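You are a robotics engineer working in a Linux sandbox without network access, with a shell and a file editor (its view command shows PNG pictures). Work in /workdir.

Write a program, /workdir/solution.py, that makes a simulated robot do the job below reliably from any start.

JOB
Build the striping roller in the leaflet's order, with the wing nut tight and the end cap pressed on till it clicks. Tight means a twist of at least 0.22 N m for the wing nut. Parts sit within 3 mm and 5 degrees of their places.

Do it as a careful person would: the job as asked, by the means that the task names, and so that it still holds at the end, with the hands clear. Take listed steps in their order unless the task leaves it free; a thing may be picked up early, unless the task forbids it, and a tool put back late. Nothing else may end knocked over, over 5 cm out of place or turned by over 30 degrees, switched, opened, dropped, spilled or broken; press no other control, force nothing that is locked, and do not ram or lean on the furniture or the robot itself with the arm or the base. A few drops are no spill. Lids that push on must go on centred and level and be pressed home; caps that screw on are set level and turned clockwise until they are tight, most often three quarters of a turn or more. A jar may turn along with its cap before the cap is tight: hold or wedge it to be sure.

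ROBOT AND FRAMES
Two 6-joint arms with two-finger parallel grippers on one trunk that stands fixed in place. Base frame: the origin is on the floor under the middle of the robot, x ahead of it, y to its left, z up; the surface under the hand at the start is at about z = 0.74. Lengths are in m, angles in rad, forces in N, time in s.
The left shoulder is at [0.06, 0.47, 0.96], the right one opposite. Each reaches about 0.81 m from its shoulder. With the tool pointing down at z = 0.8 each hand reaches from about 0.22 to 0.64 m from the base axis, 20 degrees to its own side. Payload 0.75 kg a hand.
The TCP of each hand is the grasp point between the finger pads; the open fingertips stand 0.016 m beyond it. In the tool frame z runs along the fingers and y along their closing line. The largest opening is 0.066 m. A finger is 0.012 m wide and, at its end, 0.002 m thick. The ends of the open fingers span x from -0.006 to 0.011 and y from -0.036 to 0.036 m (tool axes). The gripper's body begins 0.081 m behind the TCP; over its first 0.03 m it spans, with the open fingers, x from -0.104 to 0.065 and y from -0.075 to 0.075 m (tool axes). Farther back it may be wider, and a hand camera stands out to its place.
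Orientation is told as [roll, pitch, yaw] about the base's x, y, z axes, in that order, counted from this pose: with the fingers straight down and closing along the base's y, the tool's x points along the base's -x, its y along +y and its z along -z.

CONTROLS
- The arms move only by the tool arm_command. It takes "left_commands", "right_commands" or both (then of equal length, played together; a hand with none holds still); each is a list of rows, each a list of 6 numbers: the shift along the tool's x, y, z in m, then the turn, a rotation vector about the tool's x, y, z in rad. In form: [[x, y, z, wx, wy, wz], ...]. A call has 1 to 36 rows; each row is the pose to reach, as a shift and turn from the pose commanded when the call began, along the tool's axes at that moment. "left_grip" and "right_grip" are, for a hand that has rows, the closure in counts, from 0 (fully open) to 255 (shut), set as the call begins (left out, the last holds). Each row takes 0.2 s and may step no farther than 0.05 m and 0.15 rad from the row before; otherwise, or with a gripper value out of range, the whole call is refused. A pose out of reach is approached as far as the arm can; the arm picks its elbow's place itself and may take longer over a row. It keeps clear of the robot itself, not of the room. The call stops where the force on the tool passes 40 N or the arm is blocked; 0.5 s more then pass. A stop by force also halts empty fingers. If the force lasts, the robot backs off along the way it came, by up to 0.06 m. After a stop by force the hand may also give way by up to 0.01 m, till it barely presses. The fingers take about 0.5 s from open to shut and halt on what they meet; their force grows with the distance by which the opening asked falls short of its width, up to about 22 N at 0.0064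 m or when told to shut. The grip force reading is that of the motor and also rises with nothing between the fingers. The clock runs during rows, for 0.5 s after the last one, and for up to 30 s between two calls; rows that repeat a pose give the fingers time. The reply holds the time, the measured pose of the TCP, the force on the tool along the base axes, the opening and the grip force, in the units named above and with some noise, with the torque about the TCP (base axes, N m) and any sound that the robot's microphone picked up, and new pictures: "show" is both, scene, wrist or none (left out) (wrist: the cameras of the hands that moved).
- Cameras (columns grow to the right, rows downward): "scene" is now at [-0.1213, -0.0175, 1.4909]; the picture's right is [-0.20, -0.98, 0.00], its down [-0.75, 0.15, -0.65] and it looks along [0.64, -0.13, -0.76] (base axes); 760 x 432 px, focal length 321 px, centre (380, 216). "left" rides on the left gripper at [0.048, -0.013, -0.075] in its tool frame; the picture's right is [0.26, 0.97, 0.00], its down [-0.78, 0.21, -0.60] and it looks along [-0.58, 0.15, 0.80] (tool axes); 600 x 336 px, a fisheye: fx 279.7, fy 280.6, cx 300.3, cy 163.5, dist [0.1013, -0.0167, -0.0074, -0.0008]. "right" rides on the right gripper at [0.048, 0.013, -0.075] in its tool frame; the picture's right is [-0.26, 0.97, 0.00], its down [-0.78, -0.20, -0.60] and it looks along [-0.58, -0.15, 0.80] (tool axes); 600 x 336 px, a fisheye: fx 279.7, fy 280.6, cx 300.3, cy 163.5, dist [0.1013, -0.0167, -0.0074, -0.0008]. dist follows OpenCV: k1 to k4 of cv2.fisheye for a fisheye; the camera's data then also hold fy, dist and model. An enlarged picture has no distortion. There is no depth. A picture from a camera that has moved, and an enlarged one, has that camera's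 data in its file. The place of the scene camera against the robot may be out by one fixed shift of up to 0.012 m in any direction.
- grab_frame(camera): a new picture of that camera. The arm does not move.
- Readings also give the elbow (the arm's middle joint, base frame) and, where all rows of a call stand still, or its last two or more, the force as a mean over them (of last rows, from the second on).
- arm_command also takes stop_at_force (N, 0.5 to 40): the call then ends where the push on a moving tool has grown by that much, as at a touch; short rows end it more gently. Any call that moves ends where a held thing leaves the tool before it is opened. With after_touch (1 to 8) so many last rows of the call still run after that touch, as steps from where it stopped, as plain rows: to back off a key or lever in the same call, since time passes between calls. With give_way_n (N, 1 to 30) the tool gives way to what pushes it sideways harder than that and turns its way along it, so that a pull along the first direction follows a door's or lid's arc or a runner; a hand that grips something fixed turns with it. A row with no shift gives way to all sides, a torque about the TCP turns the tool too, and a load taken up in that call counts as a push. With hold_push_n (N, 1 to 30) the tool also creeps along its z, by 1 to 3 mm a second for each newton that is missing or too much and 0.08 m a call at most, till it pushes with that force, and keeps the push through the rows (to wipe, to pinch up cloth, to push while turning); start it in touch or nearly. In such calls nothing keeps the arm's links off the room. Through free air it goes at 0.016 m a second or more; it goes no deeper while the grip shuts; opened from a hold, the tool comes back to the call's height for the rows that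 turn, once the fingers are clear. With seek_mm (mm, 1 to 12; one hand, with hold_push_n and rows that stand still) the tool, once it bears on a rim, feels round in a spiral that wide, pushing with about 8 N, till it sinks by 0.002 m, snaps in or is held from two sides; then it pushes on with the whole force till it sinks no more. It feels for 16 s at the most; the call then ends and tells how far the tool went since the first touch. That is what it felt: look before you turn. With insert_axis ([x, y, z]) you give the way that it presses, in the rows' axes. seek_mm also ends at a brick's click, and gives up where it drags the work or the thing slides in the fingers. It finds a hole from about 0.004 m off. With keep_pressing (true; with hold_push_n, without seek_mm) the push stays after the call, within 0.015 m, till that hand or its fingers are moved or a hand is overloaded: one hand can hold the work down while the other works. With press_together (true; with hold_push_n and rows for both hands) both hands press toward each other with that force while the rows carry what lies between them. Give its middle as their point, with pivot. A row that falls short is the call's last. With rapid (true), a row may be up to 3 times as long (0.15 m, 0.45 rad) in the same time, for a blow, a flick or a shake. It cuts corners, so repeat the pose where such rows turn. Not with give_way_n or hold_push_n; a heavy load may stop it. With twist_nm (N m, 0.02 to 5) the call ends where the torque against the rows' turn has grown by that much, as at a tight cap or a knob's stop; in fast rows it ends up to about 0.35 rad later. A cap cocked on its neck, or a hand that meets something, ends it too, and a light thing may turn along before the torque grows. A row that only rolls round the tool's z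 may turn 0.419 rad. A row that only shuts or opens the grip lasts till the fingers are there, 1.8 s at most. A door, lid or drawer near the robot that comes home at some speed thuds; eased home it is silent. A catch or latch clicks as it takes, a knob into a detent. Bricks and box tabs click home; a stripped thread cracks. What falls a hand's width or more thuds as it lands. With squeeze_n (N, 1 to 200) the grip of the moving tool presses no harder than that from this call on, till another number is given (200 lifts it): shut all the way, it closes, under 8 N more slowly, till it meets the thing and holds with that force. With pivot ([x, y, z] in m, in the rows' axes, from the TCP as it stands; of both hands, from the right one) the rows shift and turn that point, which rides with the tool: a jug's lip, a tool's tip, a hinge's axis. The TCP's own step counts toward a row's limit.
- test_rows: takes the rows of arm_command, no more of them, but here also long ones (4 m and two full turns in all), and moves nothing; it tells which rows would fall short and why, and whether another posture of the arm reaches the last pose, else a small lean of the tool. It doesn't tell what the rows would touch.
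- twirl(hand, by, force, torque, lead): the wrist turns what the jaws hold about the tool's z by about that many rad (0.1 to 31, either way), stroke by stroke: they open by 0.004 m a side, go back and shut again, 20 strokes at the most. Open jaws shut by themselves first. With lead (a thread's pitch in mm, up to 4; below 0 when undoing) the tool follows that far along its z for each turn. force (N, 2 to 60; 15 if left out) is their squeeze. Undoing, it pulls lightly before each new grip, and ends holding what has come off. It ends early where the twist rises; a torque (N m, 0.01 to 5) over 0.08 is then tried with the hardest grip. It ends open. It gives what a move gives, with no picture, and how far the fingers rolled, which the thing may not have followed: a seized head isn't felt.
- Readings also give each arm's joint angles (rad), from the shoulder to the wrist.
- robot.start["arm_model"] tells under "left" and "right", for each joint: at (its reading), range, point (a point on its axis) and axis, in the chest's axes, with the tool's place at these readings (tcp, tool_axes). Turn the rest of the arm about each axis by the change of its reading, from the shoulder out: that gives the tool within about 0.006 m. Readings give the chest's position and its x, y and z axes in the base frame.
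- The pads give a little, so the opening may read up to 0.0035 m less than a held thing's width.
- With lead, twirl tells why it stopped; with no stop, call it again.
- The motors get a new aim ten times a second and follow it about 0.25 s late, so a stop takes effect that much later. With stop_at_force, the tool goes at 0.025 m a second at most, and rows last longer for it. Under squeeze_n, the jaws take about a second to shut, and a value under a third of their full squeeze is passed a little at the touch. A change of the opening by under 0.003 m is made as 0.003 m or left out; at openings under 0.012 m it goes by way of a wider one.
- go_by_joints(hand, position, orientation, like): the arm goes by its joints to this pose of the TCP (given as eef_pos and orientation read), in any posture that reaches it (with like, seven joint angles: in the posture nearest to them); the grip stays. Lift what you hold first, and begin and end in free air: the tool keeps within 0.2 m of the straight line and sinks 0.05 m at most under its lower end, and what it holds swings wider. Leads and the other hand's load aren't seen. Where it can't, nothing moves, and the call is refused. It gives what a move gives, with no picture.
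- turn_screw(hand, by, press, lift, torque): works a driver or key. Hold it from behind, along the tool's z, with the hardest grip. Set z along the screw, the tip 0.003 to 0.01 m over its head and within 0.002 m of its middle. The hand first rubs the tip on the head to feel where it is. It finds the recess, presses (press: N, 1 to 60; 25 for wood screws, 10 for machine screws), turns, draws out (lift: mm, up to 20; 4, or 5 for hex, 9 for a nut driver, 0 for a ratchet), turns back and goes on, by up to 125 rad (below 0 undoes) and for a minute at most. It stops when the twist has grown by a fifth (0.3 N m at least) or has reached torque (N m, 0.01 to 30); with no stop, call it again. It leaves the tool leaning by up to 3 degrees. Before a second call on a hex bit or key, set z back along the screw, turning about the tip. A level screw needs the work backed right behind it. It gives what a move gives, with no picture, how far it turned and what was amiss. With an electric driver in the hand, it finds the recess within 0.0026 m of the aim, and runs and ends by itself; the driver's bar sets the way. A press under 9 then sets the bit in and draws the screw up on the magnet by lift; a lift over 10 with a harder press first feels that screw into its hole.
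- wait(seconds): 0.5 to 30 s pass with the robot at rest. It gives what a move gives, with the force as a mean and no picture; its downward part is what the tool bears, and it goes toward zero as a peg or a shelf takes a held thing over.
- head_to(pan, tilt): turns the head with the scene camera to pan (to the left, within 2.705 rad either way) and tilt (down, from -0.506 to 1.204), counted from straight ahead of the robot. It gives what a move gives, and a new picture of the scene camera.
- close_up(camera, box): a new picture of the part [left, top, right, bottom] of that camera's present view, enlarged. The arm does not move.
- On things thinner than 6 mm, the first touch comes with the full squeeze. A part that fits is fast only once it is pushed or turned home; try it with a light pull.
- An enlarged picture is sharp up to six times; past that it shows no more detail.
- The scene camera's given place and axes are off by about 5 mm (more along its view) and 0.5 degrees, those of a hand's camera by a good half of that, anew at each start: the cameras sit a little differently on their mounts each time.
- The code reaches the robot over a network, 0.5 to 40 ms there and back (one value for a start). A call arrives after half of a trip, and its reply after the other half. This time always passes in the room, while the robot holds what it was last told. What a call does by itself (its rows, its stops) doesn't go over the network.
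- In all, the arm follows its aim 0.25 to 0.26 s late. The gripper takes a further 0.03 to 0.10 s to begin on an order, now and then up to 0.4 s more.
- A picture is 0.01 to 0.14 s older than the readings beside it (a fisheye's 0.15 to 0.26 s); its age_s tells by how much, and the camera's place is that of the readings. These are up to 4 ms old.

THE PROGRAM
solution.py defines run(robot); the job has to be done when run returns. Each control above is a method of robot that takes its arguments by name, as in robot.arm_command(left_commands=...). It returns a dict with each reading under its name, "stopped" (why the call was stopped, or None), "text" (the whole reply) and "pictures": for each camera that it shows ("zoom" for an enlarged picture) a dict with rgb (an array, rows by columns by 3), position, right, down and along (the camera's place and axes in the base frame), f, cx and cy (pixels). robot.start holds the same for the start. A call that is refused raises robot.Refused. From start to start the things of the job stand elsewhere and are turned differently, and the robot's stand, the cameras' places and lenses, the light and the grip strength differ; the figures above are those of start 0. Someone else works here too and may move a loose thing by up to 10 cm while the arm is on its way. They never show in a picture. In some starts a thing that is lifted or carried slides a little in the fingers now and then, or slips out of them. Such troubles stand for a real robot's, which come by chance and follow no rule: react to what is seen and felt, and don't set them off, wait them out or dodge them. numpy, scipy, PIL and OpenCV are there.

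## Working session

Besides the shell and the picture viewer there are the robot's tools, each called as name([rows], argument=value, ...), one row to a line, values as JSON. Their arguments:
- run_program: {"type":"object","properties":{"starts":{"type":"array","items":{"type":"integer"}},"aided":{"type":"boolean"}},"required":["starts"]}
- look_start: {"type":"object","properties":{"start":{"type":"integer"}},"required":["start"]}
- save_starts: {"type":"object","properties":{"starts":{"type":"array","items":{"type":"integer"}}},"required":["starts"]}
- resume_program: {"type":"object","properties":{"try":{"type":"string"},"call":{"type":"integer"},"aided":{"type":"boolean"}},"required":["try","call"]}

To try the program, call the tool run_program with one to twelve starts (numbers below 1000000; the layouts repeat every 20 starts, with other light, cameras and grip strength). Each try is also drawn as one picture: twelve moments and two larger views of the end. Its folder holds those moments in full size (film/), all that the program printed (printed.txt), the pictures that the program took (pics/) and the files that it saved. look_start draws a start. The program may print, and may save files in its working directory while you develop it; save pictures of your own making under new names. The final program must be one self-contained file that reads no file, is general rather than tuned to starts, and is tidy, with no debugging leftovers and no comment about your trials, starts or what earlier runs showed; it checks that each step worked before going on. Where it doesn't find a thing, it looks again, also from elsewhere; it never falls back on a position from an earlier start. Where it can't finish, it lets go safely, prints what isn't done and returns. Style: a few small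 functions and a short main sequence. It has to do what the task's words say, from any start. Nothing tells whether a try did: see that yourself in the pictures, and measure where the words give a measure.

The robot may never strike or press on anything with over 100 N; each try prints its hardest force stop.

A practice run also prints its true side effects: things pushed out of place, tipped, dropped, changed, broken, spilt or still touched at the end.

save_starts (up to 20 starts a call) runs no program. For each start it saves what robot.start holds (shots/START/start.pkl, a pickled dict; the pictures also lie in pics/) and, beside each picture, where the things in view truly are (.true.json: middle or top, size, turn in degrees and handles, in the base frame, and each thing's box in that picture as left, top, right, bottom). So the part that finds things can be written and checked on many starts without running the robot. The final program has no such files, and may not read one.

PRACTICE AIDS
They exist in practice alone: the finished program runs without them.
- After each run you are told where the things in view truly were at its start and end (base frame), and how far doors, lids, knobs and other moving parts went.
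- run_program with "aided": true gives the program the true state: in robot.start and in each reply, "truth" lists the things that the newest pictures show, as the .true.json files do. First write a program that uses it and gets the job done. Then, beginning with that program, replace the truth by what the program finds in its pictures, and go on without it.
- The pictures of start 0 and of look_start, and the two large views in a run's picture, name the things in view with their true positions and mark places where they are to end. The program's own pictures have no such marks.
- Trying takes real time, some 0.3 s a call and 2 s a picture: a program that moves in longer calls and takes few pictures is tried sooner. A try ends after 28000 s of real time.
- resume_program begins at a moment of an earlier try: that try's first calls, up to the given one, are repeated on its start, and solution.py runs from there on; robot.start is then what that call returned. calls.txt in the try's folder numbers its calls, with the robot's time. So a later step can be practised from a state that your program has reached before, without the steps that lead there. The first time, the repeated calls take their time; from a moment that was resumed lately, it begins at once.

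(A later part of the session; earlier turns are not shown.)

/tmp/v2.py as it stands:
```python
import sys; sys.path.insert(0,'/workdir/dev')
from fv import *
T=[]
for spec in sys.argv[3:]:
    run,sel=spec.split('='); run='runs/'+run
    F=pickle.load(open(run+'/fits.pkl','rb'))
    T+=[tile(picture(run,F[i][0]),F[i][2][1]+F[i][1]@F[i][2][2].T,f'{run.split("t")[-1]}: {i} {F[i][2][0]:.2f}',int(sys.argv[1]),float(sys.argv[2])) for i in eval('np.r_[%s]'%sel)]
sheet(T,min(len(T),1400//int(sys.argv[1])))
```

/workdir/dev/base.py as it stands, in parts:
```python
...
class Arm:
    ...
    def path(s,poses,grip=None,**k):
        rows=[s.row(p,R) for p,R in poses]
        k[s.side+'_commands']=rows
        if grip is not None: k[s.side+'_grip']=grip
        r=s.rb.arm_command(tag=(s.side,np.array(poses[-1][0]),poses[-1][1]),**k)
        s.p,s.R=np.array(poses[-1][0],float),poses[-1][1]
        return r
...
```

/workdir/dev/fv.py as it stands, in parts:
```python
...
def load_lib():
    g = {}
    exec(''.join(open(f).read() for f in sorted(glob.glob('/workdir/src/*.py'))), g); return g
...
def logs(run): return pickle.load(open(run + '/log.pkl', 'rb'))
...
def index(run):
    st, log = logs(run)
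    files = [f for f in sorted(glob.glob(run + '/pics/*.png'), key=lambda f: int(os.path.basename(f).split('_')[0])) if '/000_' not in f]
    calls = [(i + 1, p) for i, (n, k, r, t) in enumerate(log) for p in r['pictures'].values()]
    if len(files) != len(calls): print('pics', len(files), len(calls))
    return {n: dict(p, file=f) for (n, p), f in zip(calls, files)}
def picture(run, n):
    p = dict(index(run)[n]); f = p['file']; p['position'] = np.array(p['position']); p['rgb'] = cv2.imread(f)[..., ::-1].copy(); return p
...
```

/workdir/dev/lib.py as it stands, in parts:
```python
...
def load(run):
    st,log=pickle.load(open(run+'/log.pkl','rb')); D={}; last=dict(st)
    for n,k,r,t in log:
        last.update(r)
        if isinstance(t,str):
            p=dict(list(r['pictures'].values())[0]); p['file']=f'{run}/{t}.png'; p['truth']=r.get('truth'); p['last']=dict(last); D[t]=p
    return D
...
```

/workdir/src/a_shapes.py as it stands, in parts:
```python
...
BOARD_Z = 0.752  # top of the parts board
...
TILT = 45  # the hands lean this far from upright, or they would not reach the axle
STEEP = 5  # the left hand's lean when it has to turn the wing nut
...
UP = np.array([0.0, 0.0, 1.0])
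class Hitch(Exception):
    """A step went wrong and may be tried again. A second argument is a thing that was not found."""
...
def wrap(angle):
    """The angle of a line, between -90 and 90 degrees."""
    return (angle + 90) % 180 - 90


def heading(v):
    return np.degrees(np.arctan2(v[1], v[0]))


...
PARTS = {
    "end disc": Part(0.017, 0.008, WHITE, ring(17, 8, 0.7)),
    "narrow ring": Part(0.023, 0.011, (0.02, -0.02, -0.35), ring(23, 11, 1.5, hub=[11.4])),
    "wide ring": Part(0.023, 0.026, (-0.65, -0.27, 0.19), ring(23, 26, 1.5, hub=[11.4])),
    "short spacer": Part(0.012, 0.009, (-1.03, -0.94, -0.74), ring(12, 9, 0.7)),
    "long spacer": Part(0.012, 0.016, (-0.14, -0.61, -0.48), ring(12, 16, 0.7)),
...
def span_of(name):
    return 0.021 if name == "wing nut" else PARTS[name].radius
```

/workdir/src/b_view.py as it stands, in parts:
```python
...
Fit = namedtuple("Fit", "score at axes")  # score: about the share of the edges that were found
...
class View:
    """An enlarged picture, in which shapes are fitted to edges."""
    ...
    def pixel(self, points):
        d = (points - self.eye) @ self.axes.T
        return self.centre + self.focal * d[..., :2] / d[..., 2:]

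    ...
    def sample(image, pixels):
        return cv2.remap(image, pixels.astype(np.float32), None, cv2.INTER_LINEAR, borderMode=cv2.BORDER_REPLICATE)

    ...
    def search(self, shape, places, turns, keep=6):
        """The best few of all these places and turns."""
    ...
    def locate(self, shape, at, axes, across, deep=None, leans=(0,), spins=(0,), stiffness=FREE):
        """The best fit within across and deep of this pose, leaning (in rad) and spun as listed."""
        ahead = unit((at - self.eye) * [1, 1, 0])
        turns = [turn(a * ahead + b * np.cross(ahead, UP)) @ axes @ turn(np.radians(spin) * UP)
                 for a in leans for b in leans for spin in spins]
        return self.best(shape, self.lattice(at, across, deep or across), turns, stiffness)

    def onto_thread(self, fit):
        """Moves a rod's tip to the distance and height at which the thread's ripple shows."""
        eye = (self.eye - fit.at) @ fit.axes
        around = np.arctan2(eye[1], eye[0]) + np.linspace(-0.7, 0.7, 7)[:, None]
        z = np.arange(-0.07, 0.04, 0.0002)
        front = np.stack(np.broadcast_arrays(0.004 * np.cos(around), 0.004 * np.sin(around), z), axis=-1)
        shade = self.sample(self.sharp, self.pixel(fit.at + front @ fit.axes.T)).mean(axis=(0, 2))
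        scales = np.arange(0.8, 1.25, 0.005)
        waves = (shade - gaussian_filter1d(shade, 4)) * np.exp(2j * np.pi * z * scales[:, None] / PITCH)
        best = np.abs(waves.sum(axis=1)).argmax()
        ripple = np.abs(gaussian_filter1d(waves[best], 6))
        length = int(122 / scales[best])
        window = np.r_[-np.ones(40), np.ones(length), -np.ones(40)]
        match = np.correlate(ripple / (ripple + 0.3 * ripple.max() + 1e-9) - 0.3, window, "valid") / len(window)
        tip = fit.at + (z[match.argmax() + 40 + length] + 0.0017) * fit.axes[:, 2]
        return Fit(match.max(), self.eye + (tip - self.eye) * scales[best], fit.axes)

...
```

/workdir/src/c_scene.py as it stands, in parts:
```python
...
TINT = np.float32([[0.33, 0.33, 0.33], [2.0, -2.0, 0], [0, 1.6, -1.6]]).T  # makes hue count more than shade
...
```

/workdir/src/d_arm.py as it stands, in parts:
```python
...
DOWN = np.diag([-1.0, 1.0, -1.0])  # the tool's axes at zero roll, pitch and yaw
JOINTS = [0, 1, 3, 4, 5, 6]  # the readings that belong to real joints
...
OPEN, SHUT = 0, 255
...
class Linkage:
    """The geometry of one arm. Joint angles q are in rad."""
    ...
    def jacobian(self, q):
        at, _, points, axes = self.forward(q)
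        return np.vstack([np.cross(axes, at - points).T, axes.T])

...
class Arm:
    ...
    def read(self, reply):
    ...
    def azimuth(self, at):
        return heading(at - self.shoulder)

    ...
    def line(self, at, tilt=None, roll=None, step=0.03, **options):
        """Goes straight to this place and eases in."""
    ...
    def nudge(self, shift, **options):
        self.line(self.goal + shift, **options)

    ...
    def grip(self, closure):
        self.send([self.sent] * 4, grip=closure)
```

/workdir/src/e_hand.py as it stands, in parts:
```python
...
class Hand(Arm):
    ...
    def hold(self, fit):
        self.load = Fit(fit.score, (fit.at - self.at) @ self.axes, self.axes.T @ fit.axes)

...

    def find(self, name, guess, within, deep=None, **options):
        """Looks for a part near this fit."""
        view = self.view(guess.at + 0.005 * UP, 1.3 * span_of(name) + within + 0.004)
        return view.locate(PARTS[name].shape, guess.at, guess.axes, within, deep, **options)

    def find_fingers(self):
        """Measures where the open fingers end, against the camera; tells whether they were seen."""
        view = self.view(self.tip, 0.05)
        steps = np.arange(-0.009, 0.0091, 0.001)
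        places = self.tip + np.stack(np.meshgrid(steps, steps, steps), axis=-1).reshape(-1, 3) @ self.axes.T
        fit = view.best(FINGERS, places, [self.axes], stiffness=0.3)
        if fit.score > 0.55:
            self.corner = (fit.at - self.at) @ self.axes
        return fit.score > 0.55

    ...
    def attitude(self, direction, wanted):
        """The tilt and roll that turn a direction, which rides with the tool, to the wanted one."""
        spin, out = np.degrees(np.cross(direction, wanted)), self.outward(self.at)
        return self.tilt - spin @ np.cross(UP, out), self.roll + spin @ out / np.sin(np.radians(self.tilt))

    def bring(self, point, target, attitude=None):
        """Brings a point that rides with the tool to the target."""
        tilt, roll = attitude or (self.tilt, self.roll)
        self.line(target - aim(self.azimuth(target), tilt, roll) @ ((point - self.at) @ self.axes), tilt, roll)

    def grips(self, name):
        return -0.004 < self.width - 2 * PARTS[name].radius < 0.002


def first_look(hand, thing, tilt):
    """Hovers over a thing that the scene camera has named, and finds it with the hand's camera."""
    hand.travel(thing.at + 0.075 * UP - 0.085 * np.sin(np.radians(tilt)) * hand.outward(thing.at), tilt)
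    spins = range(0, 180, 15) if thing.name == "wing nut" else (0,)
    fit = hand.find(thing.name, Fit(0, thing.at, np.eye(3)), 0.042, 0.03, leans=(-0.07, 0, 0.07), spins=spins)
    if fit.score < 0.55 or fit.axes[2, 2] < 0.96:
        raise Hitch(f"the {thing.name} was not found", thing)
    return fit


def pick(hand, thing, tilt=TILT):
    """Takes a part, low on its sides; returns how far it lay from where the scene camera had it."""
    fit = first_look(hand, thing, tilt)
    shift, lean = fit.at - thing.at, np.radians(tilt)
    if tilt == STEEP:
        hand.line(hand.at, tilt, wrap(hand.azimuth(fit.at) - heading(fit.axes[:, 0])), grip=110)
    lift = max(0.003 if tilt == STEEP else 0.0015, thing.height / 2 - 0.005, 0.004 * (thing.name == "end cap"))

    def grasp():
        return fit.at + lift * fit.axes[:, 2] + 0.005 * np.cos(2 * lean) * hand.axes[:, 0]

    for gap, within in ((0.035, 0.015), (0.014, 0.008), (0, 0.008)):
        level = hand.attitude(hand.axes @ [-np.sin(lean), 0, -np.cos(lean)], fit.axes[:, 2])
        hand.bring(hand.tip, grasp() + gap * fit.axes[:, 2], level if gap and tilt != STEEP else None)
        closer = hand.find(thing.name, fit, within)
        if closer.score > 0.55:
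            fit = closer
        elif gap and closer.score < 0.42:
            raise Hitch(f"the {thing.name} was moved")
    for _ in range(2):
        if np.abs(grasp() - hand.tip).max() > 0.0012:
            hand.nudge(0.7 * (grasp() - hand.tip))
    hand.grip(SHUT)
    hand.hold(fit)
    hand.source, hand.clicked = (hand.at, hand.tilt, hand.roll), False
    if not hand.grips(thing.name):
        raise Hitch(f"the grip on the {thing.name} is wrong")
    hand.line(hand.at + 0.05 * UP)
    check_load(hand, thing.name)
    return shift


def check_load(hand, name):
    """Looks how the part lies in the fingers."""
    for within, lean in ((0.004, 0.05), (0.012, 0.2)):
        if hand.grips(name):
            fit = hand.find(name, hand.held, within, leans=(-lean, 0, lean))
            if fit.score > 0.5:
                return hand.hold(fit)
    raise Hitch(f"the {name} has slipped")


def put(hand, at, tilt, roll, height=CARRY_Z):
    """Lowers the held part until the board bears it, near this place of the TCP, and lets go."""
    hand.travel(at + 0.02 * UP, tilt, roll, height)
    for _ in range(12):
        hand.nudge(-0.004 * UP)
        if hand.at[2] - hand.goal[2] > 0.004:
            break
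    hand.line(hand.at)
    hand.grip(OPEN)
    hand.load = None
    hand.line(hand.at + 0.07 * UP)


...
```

```bash
cd /workdir && cat > /tmp/c1.py <<'EOF'
import sys; sys.path.insert(0,'/workdir/dev')
from fv import *
import re
g=load_lib(); globals().update({k:v for k,v in g.items() if not k.startswith('__')})
np.set_printoptions(precision=2,suppress=True,linewidth=160)
R={}
for run in sorted(glob.glob('runs/035_*')):
    F=pickle.load(open(run+'/fits.pkl','rb')); name=None
    for l in open(run+'/log.txt'):
        m=re.search(r'choose f\d+ \[\] (\w+ \w+) (\w+)',l)
        if m: name=m[1]
        m=re.search(r' pick f(\d+)  \[',l)
        if m:
          for k in (0,1):
            n,_,f=F[int(m[1])+k]; f=Fit(*f); v=View(picture(run,n)); p=PARTS[name]
            eye=(v.eye-f.at)@f.axes; a=np.arctan2(eye[1],eye[0])+np.linspace(-1,1,20)
            side=np.c_[p.radius*np.cos(a),p.radius*np.sin(a),0*a+p.height/2]
            top=np.c_[0.75*p.radius*np.cos(3*a),0.75*p.radius*np.sin(3*a),0*a+p.height]
            c=[np.median(v.sample(v.smooth,v.pixel(f.at+x@f.axes.T)[None])[0],axis=0) for x in (top,side)]
            R.setdefault((name,k),[]).append(np.r_[c[0]-np.median(v.smooth[::8,::8],axis=(0,1)),c[0]])
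for (n,k),x in R.items():
    x=np.array(x); d=lambda n2:np.linalg.norm((x[:,:3]-PARTS[n2].colour)@TINT,axis=1)
    print(n,k,len(x),x.mean(0),x.std(0),PARTS[n].colour,'own max %.2f'%d(n).max(),{o:round(float((d(o)-d(n)).min()),2) for o in PARTS if o!=n})
EOF
python3 /tmp/c1.py
```

```text
end disc 0 20 [0.18 0.28 0.47 5.56 5.55 5.52] [0.13 0.08 0.05 0.1  0.1  0.11] (0.03, 0.13, 0.38) own max 0.66 {'narrow ring': 0.21, 'wide ring': 0.59, 'short spacer': 0.84, 'long spacer': 0.51, 'wing nut': 0.3, 'end cap': 0.24}
end disc 1 20 [0.11 0.23 0.42 5.51 5.49 5.44] [0.06 0.06 0.05 0.12 0.11 0.1 ] (0.03, 0.13, 0.38) own max 0.29 {'narrow ring': 0.62, 'wide ring': 0.64, 'short spacer': 0.96, 'long spacer': 1.09, 'wing nut': 0.41, 'end cap': 0.81}
narrow ring 0 57 [ 0.2   0.14 -0.14  5.51  5.39  4.87] [0.13 0.07 0.07 0.11 0.12 0.14] (0.02, -0.02, -0.35) own max 0.63 {'end disc': 0.26, 'wide ring': 0.8, 'short spacer': 0.73, 'long spacer': 0.54, 'wing nut': 0.29, 'end cap': -0.06}
narrow ring 1 57 [ 0.18  0.12 -0.2   5.46  5.32  4.76] [0.06 0.05 0.08 0.13 0.13 0.14] (0.02, -0.02, -0.35) own max 0.40 {'end disc': 0.3, 'wide ring': 0.88, 'short spacer': 0.79, 'long spacer': 0.79, 'wing nut': 0.34, 'end cap': 0.15}
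short spacer 0 28 [-0.91 -0.78 -0.5   4.53  4.54  4.55] [0.06 0.09 0.11 0.13 0.13 0.14] (-1.03, -0.94, -0.74) own max 0.40 {'end disc': 0.4, 'narrow ring': 0.82, 'wide ring': 0.16, 'long spacer': 0.93, 'wing nut': 0.03, 'end cap': 0.88}
short spacer 1 28 [-1.   -0.86 -0.58  4.44  4.44  4.44] [0.05 0.04 0.04 0.13 0.12 0.11] (-1.03, -0.94, -0.74) own max 0.28 {'end disc': 0.63, 'narrow ring': 0.97, 'wide ring': 0.41, 'long spacer': 1.05, 'wing nut': 0.2, 'end cap': 1.0}
long spacer 0 13 [ 0.08 -0.59 -0.5   5.43  4.65  4.51] [0.15 0.11 0.08 0.14 0.15 0.14] (-0.14, -0.61, -0.48) own max 0.78 {'end disc': 1.12, 'narrow ring': 0.85, 'wide ring': 1.72, 'short spacer': 1.18, 'wing nut': 0.99, 'end cap': 0.41}
long spacer 1 13 [-0.03 -0.67 -0.56  5.39  4.59  4.46] [0.05 0.09 0.08 0.13 0.09 0.08] (-0.14, -0.61, -0.48) own max 0.49 {'end disc': 1.18, 'narrow ring': 0.99, 'wide ring': 1.73, 'short spacer': 1.14, 'wing nut': 0.99, 'end cap': 0.55}
wide ring 0 7 [-0.27 -0.06  0.33  5.07  5.19  5.37] [0.09 0.04 0.03 0.14 0.13 0.12] (-0.65, -0.27, 0.19) own max 0.71 {'end disc': -0.59, 'narrow ring': 0.35, 'short spacer': 0.29, 'long spacer': 0.55, 'wing nut': -0.23, 'end cap': 0.43}
wide ring 1 7 [-0.23 -0.02  0.31  5.01  5.15  5.34] [0.05 0.02 0.03 0.15 0.14 0.13] (-0.65, -0.27, 0.19) own max 0.61 {'end disc': -0.43, 'narrow ring': 0.43, 'short spacer': 0.32, 'long spacer': 0.71, 'wing nut': -0.17, 'end cap': 0.54}
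wing nut 0 20 [-0.    0.12  0.35  5.26  5.27  5.24] [0.23 0.22 0.24 0.26 0.23 0.23] (-0.44, -0.39, -0.21) own max 0.86 {'end disc': -0.54, 'narrow ring': 0.23, 'wide ring': 0.05, 'short spacer': 0.39, 'long spacer': 0.58, 'end cap': 0.31}
wing nut 1 20 [-0.1   0.03  0.23  4.95  4.96  4.94] [0.33 0.32 0.32 0.22 0.23 0.25] (-0.44, -0.39, -0.21) own max 0.99 {'end disc': -0.54, 'narrow ring': 0.21, 'wide ring': 0.01, 'short spacer': 0.17, 'long spacer': 0.58, 'end cap': 0.36}
end cap 0 1 [ 0.17 -0.23 -0.73  5.55  5.03  4.3 ] [0. 0. 0. 0. 0. 0.] (0.01, -0.24, -0.47) own max 0.53 {'end disc': 1.1, 'narrow ring': 0.26, 'wide ring': 1.66, 'short spacer': 1.09, 'long spacer': 0.5, 'wing nut': 0.89}
end cap 1 1 [ 0.07 -0.28 -0.73  5.42  4.94  4.22] [0. 0. 0. 0. 0. 0.] (0.01, -0.24, -0.47) own max 0.42 {'end disc': 1.1, 'narrow ring': 0.26, 'wide ring': 1.65, 'short spacer': 1.07, 'long spacer': 0.55, 'wing nut': 0.87}
```

```bash
cd /workdir && sed -n '/POINT long spacer/,$p' runs/035_start16/log.txt | cut -c1-180 | head -8; python3 /tmp/v2.py 340 5 035_start16=112:116; python3 - <<'EOF'
import json,glob
f=glob.glob('/workdir/shots/16/pics/*scene*.true.json')
print(f)
if f:
    T=json.load(open(f[0])); T=T if isinstance(T,list) else T.get('things',T)
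    for t in T: print(t['name'],t.get('centre'))
EOF
```

```text
POINT long spacer #322 t402
  #325 t409 choose f112 [] long spacer right [ 0.2916 -0.0653] 0.84 room 11.5 10
  #328 t415 first_look f112 [0.72] [67.2, 15.5, -8.5] [0.0364 0.0276 0.999 ]
  #330 t417 pick HITCH the long spacer was moved fits 112 [0.72, 0.14]
  #331 t419 recover f114 [] left
  #336 t427 recover f114 [] right
  #337 t427 choose f114 [] long spacer right [ 0.2916 -0.0653] 0.84 room 11.4 10
  #340 t433 first_look f114 [0.7] [69.2, 14.6, -8.1] [0.0277 0.0316 0.9991]
['/workdir/shots/16/pics/000_scene.true.json']
end disc [0.541, 0.18, 0.756]
narrow foam ring [0.658, 0.191, 0.757]
short spacer [0.59, 0.23, 0.756]
narrow foam ring [0.714, 0.247, 0.757]
long spacer [0.336, -0.025, 0.76]
wide foam ring [0.318, -0.148, 0.765]
long spacer [0.29, -0.071, 0.76]
narrow foam ring [0.375, -0.092, 0.757]
short spacer [0.636, 0.276, 0.756]
narrow foam ring [0.689, 0.329, 0.757]
end disc [0.385, 0.025, 0.756]
wing nut [0.488, 0.127, 0.76]
end cap [0.431, 0.071, 0.76]
roller frame [0.541, -0.103, 0.84]
roller parts board [0.544, 0.021, 0.789]
```

View /tmp/sheet.png

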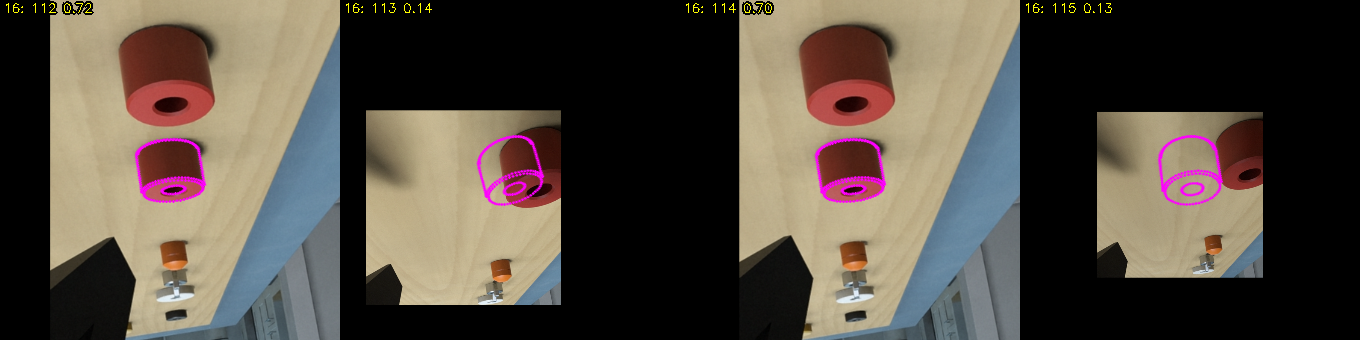

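```bash
cd /workdir && cat >> /tmp/c1.py <<'EOF'
for (n,k),x in R.items():
    x=np.array(x); d=x[:,3]-x[:,5]; print(n,k,d.min().round(2),d.max().round(2))
EOF
python3 /tmp/c1.py | tail -14; cp -r src /tmp/src_035
```

```text
end disc 0 -0.07 0.15
end disc 1 -0.07 0.15
narrow ring 0 0.42 0.79
narrow ring 1 0.48 0.83
short spacer 0 -0.17 0.13
short spacer 1 -0.16 0.12
long spacer 0 0.82 1.07
long spacer 1 0.81 1.08
wide ring 0 -0.37 -0.21
wide ring 1 -0.4 -0.24
wing nut 0 -0.11 0.12
wing nut 1 -0.11 0.12
end cap 0 1.26 1.26
end cap 1 1.19 1.19
```

```bash
cd /workdir && cat > /tmp/q1.py <<'EOF'
import sys; sys.path.insert(0,'/workdir/dev')
from fv import *
import re
g=load_lib(); globals().update({k:v for k,v in g.items() if not k.startswith('__')})
np.set_printoptions(precision=2,suppress=True,linewidth=220)
for run in ['runs/035_start11','runs/035_start12','runs/035_start13','runs/035_start15','runs/035_start17']:
    st,log=logs(run); L=Linkage(st,'right'); A=[]
    for n,k,r,_ in log:
        if 'twist_nm' in k:
            ax=Rotation.from_euler('xyz',r['right_orientation']).as_matrix()@DOWN; F=np.array(r['right_contact_force']); T=np.array(r['right_wrist_torque'])
            q=np.array(r['right_joint angles'])[JOINTS]; tau=L.jacobian(q).T@np.r_[F,T]
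            A.append([r['right_gripper_width']*1000,T[2],(T+np.cross(-ax@[0.005,0,0.016],F))[2],*tau])
    A=np.array(A); print(run,'free mean',A[:33].mean(0)[1:],'sd',A[:33].std(0)[1:]); print(A[33:44])
EOF
python3 /tmp/q1.py
```

```text
runs/035_start11 free mean [ 0.14  0.21 -1.54  0.51  2.01  0.04  1.99 -0.  ] sd [0.03 0.03 0.35 0.51 0.54 0.11 0.42 0.05]
[[15.5   0.11  0.16 -1.05 -0.73  1.03 -0.01  1.55  0.01]
 [40.5   0.15  0.22 -1.43  0.62  2.29  0.08  2.26 -0.04]
 [15.8   0.4   0.47 -1.32  0.27  1.88  0.07  1.77 -0.1 ]
 [ 4.2   0.49  0.54 -0.89  0.56  1.61  0.07  1.25 -0.2 ]
 [16.4   0.09  0.16 -1.71  0.38  2.    0.05  2.04  0.05]
 [ 3.4   0.46  0.49 -0.8  -0.54  0.31 -0.09  0.44 -0.17]]
runs/035_start12 free mean [ 0.14  0.22 -1.72  0.64  2.15  0.03  2.28  0.01] sd [0.02 0.02 0.37 0.64 0.43 0.1  0.27 0.06]
[[15.5   0.12  0.2  -1.28 -0.88  1.31 -0.03  2.13  0.06]
 [40.3   0.08  0.11 -0.93  0.01  0.69 -0.14  0.89 -0.11]
 [15.8   0.42  0.47 -0.59  0.25  1.17  0.13  1.09 -0.16]
 [15.5   0.35  0.42 -1.67 -0.06  1.35 -0.14  1.59 -0.13]
 [15.8   0.37  0.45 -1.16 -0.19  1.76  0.06  2.14 -0.11]
 [15.8   0.33  0.42 -2.11  0.22  1.89 -0.1   2.12 -0.09]
 [15.5   0.35  0.43 -1.84 -0.27  1.43 -0.1   1.85 -0.1 ]
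 [15.8   0.36  0.45 -1.8  -0.42  1.57 -0.06  2.07 -0.09]
 [15.8   0.3   0.4  -2.58 -0.08  1.86 -0.27  2.32 -0.1 ]
 [15.8   0.34  0.43 -1.81 -0.01  1.84 -0.04  2.21 -0.09]
 [15.8   0.34  0.43 -2.13 -0.32  1.66 -0.15  2.15 -0.1 ]]
runs/035_start13 free mean [ 0.12  0.18 -1.38  0.13  2.24  0.15  2.3   0.08] sd [0.04 0.04 0.46 0.95 0.69 0.16 0.35 0.04]
[[15.5   0.13  0.2  -1.41  0.67  2.77  0.3   2.52  0.1 ]
 [15.9   0.11  0.19 -1.76  0.51  2.72  0.07  2.66  0.04]
 [40.3   0.12  0.18 -0.98 -0.9   1.5   0.12  1.97  0.1 ]
 [15.5   0.36  0.43 -1.54  0.02  2.07  0.08  2.02 -0.03]
 [16.3   0.16  0.23 -1.5   0.58  2.79  0.2   2.64  0.02]
 [ 6.7   0.07  0.14 -1.5  -0.75  1.91 -0.    2.44  0.06]
 [ 3.7   0.49  0.56 -1.58  0.02  2.05  0.03  2.   -0.15]
 [ 6.3   0.18  0.25 -1.43 -0.42  2.03  0.03  2.3  -0.01]
 [16.6   0.2   0.27 -1.77  2.65  3.98  0.42  2.84  0.02]
 [16.6   0.23  0.3  -1.28  1.57  3.16  0.29  2.44 -0.04]
 [16.6   0.22  0.3  -1.75  2.25  3.78  0.32  2.81 -0.02]]
runs/035_start15 free mean [ 0.13  0.22 -1.68  0.48  2.34  0.14  2.54  0.05] sd [0.02 0.03 0.35 0.37 0.33 0.09 0.27 0.04]
[[15.8   0.12  0.21 -1.68  1.08  2.78  0.27  2.66  0.03]
 [40.4   0.15  0.23 -1.16  0.34  2.16  0.25  2.29  0.08]
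 [15.8   0.31  0.41 -1.89 -0.08  2.19  0.04  2.58 -0.02]
 [16.4   0.14  0.23 -1.62  0.49  2.21  0.13  2.38  0.03]
 [16.4   0.16  0.26 -2.23  0.62  2.56  0.04  2.77  0.  ]
 [16.4   0.14  0.24 -2.7   0.69  2.67 -0.01  2.89  0.02]
 [ 3.2   0.45  0.54 -1.9  -0.57  1.66 -0.09  2.13 -0.12]
 [16.6   0.19  0.26 -1.27  0.05  1.62  0.08  1.82 -0.03]
 [16.6   0.21  0.3  -1.85  1.53  2.99  0.23  2.62 -0.04]
 [16.6   0.2   0.29 -1.67  0.87  2.48  0.18  2.35  0.01]
 [16.6   0.23  0.32 -2.17  1.75  3.14  0.26  2.62 -0.01]]
runs/035_start17 free mean [ 0.11  0.18 -1.61  0.64  2.15 -0.02  2.11 -0.01] sd [0.02 0.02 0.42 0.87 0.68 0.17 0.41 0.08]
[[15.9   0.11  0.18 -1.71 -0.15  1.87 -0.06  2.14  0.04]
 [40.5   0.15  0.21 -1.38  1.03  2.52 -0.01  2.27 -0.13]
 [15.7   0.31  0.38 -1.78  0.54  2.34  0.03  2.26 -0.06]
 [16.2   0.11  0.17 -1.59  0.52  2.19  0.07  2.18  0.03]
 [16.2   0.11  0.17 -1.02  0.78  2.27  0.22  2.03  0.04]
 [ 3.5   0.46  0.52 -1.4   0.24  1.59 -0.11  1.46 -0.22]
 [ 3.2   0.29  0.35 -1.22 -1.43  1.06 -0.19  1.85 -0.13]
 [ 6.7   0.14  0.18 -0.75 -1.2   0.48 -0.31  1.08 -0.09]
 [16.5   0.23  0.29 -0.84  0.31  2.01  0.15  1.92 -0.03]
 [16.5   0.2   0.24 -0.7  -0.99  0.42 -0.09  0.91 -0.05]
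 [16.5   0.14  0.17 -1.11 -0.07  0.8  -0.06  0.94 -0.03]]
```

```bash
cd /workdir && python3 - <<'EOF'
def sub(p,old,new,count=1):
    s=open(p).read(); assert old in s,(p,old); open(p,'w').write(s.replace(old,new,count))
def between(p,a,b,new):
    s=open(p).read(); i=s.index(a); j=s.index(b,i); open(p,'w').write(s[:i]+new+s[j:])

sub('src/b_view.py','''    def onto_thread(self''','''    def coloured_as(self, part, fit):
        """Whether the fit's top is as warm or as cold in colour as the part, which tells parts of one width apart."""
        a, r = np.linspace(0, 2 * np.pi, 30), 0.75 * part.radius
        top = fit.at + np.c_[r * np.cos(a), r * np.sin(a), np.full(30, part.height)] @ fit.axes.T
        red, _, blue = np.median(self.sample(self.smooth, self.pixel(top)[None])[0], axis=0)
        return red - blue > 0.22 if part.colour[0] > part.colour[2] else red - blue < 0.4

    def onto_thread(self''')

between('src/e_hand.py','    def find(self','    def find_fingers','''    def find(self, name, guess, *searches, spin=12, **options):
        """Looks for a part near this fit, in one search after the other; each has a reach and a lean in rad."""
        part, fits = PARTS[name], []
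        for within, lean in searches:
            view = self.view(guess.at + 0.005 * UP, 1.3 * span_of(name) + within + 0.004)
            fit = view.locate(part.shape, guess.at, guess.axes, within, leans={-lean, 0, lean},
                              spins=range(-spin, spin + 1, 12) if name == "wing nut" else (0,), **options)
            fits.append(fit if self.load is not None or view.coloured_as(part, fit) else fit._replace(score=0))
            if fits[-1].score > 0.6:
                break
        return max(fits, key=score_of)

''')
between('src/e_hand.py','    spins = range(0, 180, 15)','    if fit.score < 0.55 or','''    fit = hand.find(thing.name, Fit(0, thing.at, np.eye(3)), (0.028, 0.07), (0.042, 0.07), spin=84)
''')
between('src/e_hand.py','def pick(','def put(','''def pick(hand, thing, tilt=TILT):
    """Takes a part, low on its sides; returns how far it lay from where the scene camera had it."""
    fit = first_look(hand, thing, tilt)
    shift, lean = np.clip(fit.at - thing.at, -0.022, 0.022), np.radians(tilt)
    if tilt == STEEP:
        hand.line(hand.at, tilt, wrap(hand.azimuth(fit.at) - heading(fit.axes[:, 0])), grip=110)
    lift = max(0.003 if tilt == STEEP else 0.0015, thing.height / 2 - 0.005, 0.004 * (thing.name == "end cap"))

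    def grasp():
        return fit.at + lift * fit.axes[:, 2] + 0.005 * np.cos(2 * lean) * hand.axes[:, 0]

    for gap, *searches in ((0.035, (0.015, 0), (0.035, 0.05)), (0.014, (0.008, 0), (0.015, 0.05)), (0, (0.008, 0))):
        for _ in range(3):
            level = hand.attitude(hand.axes @ [-np.sin(lean), 0, -np.cos(lean)], fit.axes[:, 2])
            hand.bring(hand.tip, grasp() + gap * fit.axes[:, 2], level if gap and tilt != STEEP else None)
            before, closer = fit, hand.find(thing.name, fit, *searches)
            if closer.score > 0.55:
                fit = closer
            elif closer.score < (0.42 if gap else 0.3):
                raise Hitch(f"the {thing.name} is no longer seen where it was", thing)
            if np.linalg.norm(fit.at - before.at) < 0.012:
                break
    for _ in range(2):
        if np.abs(grasp() - hand.tip).max() > 0.0012:
            hand.nudge(0.7 * (grasp() - hand.tip))
    hand.grip(SHUT)
    hand.hold(fit._replace(at=fit.at + (hand.tip - fit.at) @ hand.axes[:, 1] * hand.axes[:, 1]))
    hand.source, hand.clicked = (hand.at, hand.tilt, hand.roll), False
    if not hand.grips(thing.name):
        raise Hitch(f"the grip on the {thing.name} is wrong", thing)
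    hand.line(hand.at + 0.05 * UP)
    check_load(hand, thing.name)
    return shift


def check_load(hand, name):
    """Looks how the part lies in the fingers."""
    fit = hand.find(name, hand.held, (0.004, 0.05), (0.012, 0.2))
    if fit.score < 0.5 or not hand.grips(name):
        raise Hitch(f"the {name} has slipped")
    hand.hold(fit)


''')
EOF
cat > /tmp/n2.py <<'EOF'
# replay nut picks with the new model
import sys; sys.path.insert(0,'/workdir/dev')
from fv import *
import re,time
g=load_lib(); globals().update({k:v for k,v in g.items() if not k.startswith('__')})
np.set_printoptions(precision=1,suppress=True,linewidth=160)
T=[]
for run in sorted(glob.glob('runs/035_*')):
    F=pickle.load(open(run+'/fits.pkl','rb')); name=None; st,log=logs(run)
    for l in open(run+'/log.txt'):
        m=re.search(r'choose f\d+ \[\] (\w+ \w+) (\w+) \[(.*?)\]',l)
        if m: name,side,at=m[1],m[2],np.r_[[float(x) for x in m[3].split()],BOARD_Z]
        m=re.search(r'first_look (?:f|HITCH.*fits )(\d+)',l)
        if m and name=='wing nut':
            k=int(m[1]); sh=PARTS[name].shape; out=[]; t0=time.time()
            def pose(n):
                r=log[n-1][2]; return np.array(r[side+'_eef_pos']),Rotation.from_euler('xyz',r[side+'_orientation']).as_matrix()@DOWN
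            v=View(picture(run,F[k][0])); f=v.locate(sh,at,np.eye(3),0.028,leans=(-.07,0,.07),spins=range(-84,85,12)); out.append((F[k][2][0],f.score,f.axes[2,2]))
            t1=time.time()-t0
            if 'HITCH' not in l:
                for j,w in ((1,0.015),(2,0.008),(3,0.008)):
                    v=View(picture(run,F[k+j][0])); f=v.locate(sh,f.at,f.axes,w,spins=(-12,0,12)); out.append((F[k+j][2][0],f.score,f.axes[2,2]))
                n=F[k+4][0]; i=max(i for i in range(n) if log[i][1].get(side+'_grip')==255)+1
                a,R=pose(i); H=pickle.loads(list(pickle.load(open(run+'/points.pkl','rb')).values())[0][1])[0][side]
                la=(f.at-a)@R; la[1]=H['corner'][1]; lR=R.T@f.axes; a,R=pose(n-1)
                v=View(picture(run,n)); f=v.locate(sh,a+R@la,R@lR,0.004,leans=(-.05,0,.05),spins=(-12,0,12)); out.append((F[k+4][2][0],f.score,f.axes[2,2]))
            print(run[-2:],side,k,' '.join('%.2f>%.2f(%.0f)'%(a,b,np.degrees(np.arccos(c))) for a,b,c in out),'%.1fs'%t1,flush=True)
EOF
python3 /tmp/n2.py
```

```text
10 left 276 0.75>0.81(1) 0.72>0.72(1) 0.74>0.74(1) 0.72>0.76(1) 0.60>0.62(6) 3.1s
10 right 281 0.62>0.72(2) 0.71>0.78(3) 0.68>0.71(3) 0.68>0.76(3) 0.25>0.60(5) 3.1s
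10 left 287 0.57>0.65(1) 0.72>0.76(2) 0.67>0.71(1) 0.60>0.67(1) 0.64>0.67(3) 3.3s
10 right 292 0.58>0.72(2) 0.59>0.78(2) 0.69>0.73(2) 0.72>0.76(3) 0.36>0.67(3) 2.6s
10 left 298 0.58>0.67(1) 0.72>0.76(1) 0.68>0.72(1) 0.69>0.71(1) 0.70>0.69(4) 3.4s
10 right 303 0.58>0.73(2) 0.55>0.78(2) 0.56>0.72(3) 0.59>0.76(3) 0.45>0.69(3) 3.0s
10 left 313 0.64>0.72(1) 0.66>0.73(2) 0.66>0.69(2) 0.66>0.69(2) 0.63>0.68(1) 3.5s
10 right 318 0.60>0.72(2) 0.72>0.78(2) 0.69>0.72(3) 0.70>0.76(3) 0.22>0.64(3) 3.2s
10 left 324 0.58>0.66(1) 0.74>0.77(2) 0.66>0.72(1) 0.67>0.72(1) 0.63>0.68(1) 3.3s
10 right 329 0.59>0.72(2) 0.54>0.79(2) 0.47>0.75(3) 0.53>0.77(3) 0.48>0.72(3) 3.1s
10 left 335 0.64>0.73(1) 0.66>0.71(2) 0.66>0.69(1) 0.69>0.71(2) 0.68>0.66(5) 3.4s
10 right 340 0.62>0.74(2) 0.70>0.79(3) 0.68>0.72(2) 0.71>0.76(3) 0.59>0.69(2) 3.0s
11 left 298 0.70>0.79(3) 0.76>0.74(10) 0.70>0.67(4) 0.66>0.68(3) 0.61>0.61(7) 3.1s
11 right 303 0.62>0.73(1) 0.59>0.77(1) 0.55>0.76(1) 0.59>0.79(1) 0.45>0.68(2) 3.3s
11 left 309 0.62>0.71(3) 0.68>0.73(2) 0.62>0.67(3) 0.66>0.71(3) 0.59>0.62(5) 3.3s
11 right 314 0.53>0.76(1) 2.9s
11 left 315 0.58>0.66(3) 0.63>0.71(2) 0.61>0.65(2) 0.62>0.68(3) 0.65>0.68(3) 3.1s
11 right 320 0.60>0.76(1) 0.69>0.76(1) 0.72>0.74(1) 0.70>0.76(1) 0.60>0.69(1) 3.0s
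12 left 293 0.72>0.78(6) 0.72>0.64(5) 0.74>0.69(5) 0.77>0.75(6) 0.61>0.60(7) 3.1s
12 right 298 0.73>0.77(1) 0.71>0.78(1) 0.73>0.81(1) 0.69>0.82(1) 0.57>0.64(1) 3.2s
13 left 264 0.62>0.71(2) 0.63>0.70(3) 0.59>0.63(3) 0.59>0.62(3) 0.56>0.58(4) 3.2s
13 right 269 0.76>0.75(3) 0.76>0.75(3) 0.72>0.74(2) 0.79>0.76(2) 0.67>0.70(2) 2.9s
15 left 282 0.63>0.67(3) 0.68>0.62(4) 0.67>0.70(4) 0.64>0.68(4) 0.59>0.61(2) 3.2s
15 right 287 0.79>0.76(2) 0.76>0.78(2) 0.75>0.76(2) 0.76>0.78(2) 0.69>0.68(2) 2.9s
17 left 306 0.73>0.79(1) 0.74>0.73(2) 0.73>0.69(2) 0.65>0.66(2) 0.64>0.66(3) 3.3s
17 right 311 0.71>0.80(3) 0.70>0.75(3) 0.70>0.77(3) 0.71>0.78(3) 0.60>0.71(3) 2.9s
```

```bash
cd /workdir && sed -i 's/for k in (0,1):/for k in (2,3):/' /tmp/c1.py && python3 /tmp/c1.py | tail -14; cat > /tmp/n3.py <<'EOF'
import sys; sys.path.insert(0,'/workdir/dev')
from fv import *
import re,time
g=load_lib(); globals().update({k:v for k,v in g.items() if not k.startswith('__')})
np.set_printoptions(precision=1,suppress=True,linewidth=160)
N=0
for run in sorted(glob.glob('runs/035_*')):
    F=pickle.load(open(run+'/fits.pkl','rb')); name=None
    for l in open(run+'/log.txt'):
        m=re.search(r'choose f\d+ \[\] (\w+ \w+) (\w+) \[(.*?)\]',l)
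        if m: name,side,at=m[1],m[2],np.r_[[float(x) for x in m[3].split()],BOARD_Z]
        m=re.search(r'first_look f(\d+)',l)
        if m and name!='wing nut':
            k=int(m[1]); v=View(picture(run,F[k][0])); f=v.locate(PARTS[name].shape,at,np.eye(3),0.028,leans=(-.07,0,.07)); N+=1
            if f.score<0.62 or np.linalg.norm(f.at-F[k][2][1])>0.004 or not v.coloured_as(PARTS[name],f): print(run[-2:],name,k,'%.2f>%.2f'%(F[k][2][0],f.score),1000*(F[k][2][1]-at),1000*(f.at-at),flush=True)
print(N)
EOF
python3 /tmp/n3.py
```

```text
end disc 2 -0.07 0.16
end disc 3 -0.09 0.16
narrow ring 2 0.41 0.7
narrow ring 3 0.28 0.59
short spacer 2 -0.2 0.12
short spacer 3 -0.28 0.13
long spacer 2 0.69 0.91
long spacer 3 0.64 0.86
wide ring 2 -0.3 -0.15
wide ring 3 -0.22 -0.08
wing nut 2 -0.1 0.13
wing nut 3 -0.1 0.18
end cap 2 1.18 1.18
end cap 3 1.17 1.17
10 long spacer 115 0.67>0.67 [30.7 66.   4.8] [-12.5  15.5   3.5]
12 short spacer 54 0.70>0.69 [ 49.7  28.1 -10.7] [ -1.2 -11.5 -15. ]
12 long spacer 109 0.70>0.67 [44.4 51.3 -5.6] [-0.5  3.3 -4.3]
16 long spacer 112 0.72>0.66 [67.1 15.5 -8.5] [ 16.8 -25.9  -5.5]
16 long spacer 114 0.70>0.61 [69.2 14.6 -8.1] [ 15.2 -29.1  -2.8]
16 long spacer 116 0.70>0.64 [68.  14.8 -8.1] [ 14.8 -28.5  -3.3]
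16 long spacer 118 0.69>0.64 [68.3 14.9 -9.3] [ 15.  -28.5  -4.5]
16 long spacer 120 0.71>0.64 [68.1 15.2 -8.3] [ 15.2 -28.   -3.8]
16 long spacer 122 0.70>0.63 [68.3 15.1 -8.4] [ 15.1 -28.2  -3.6]
134
```

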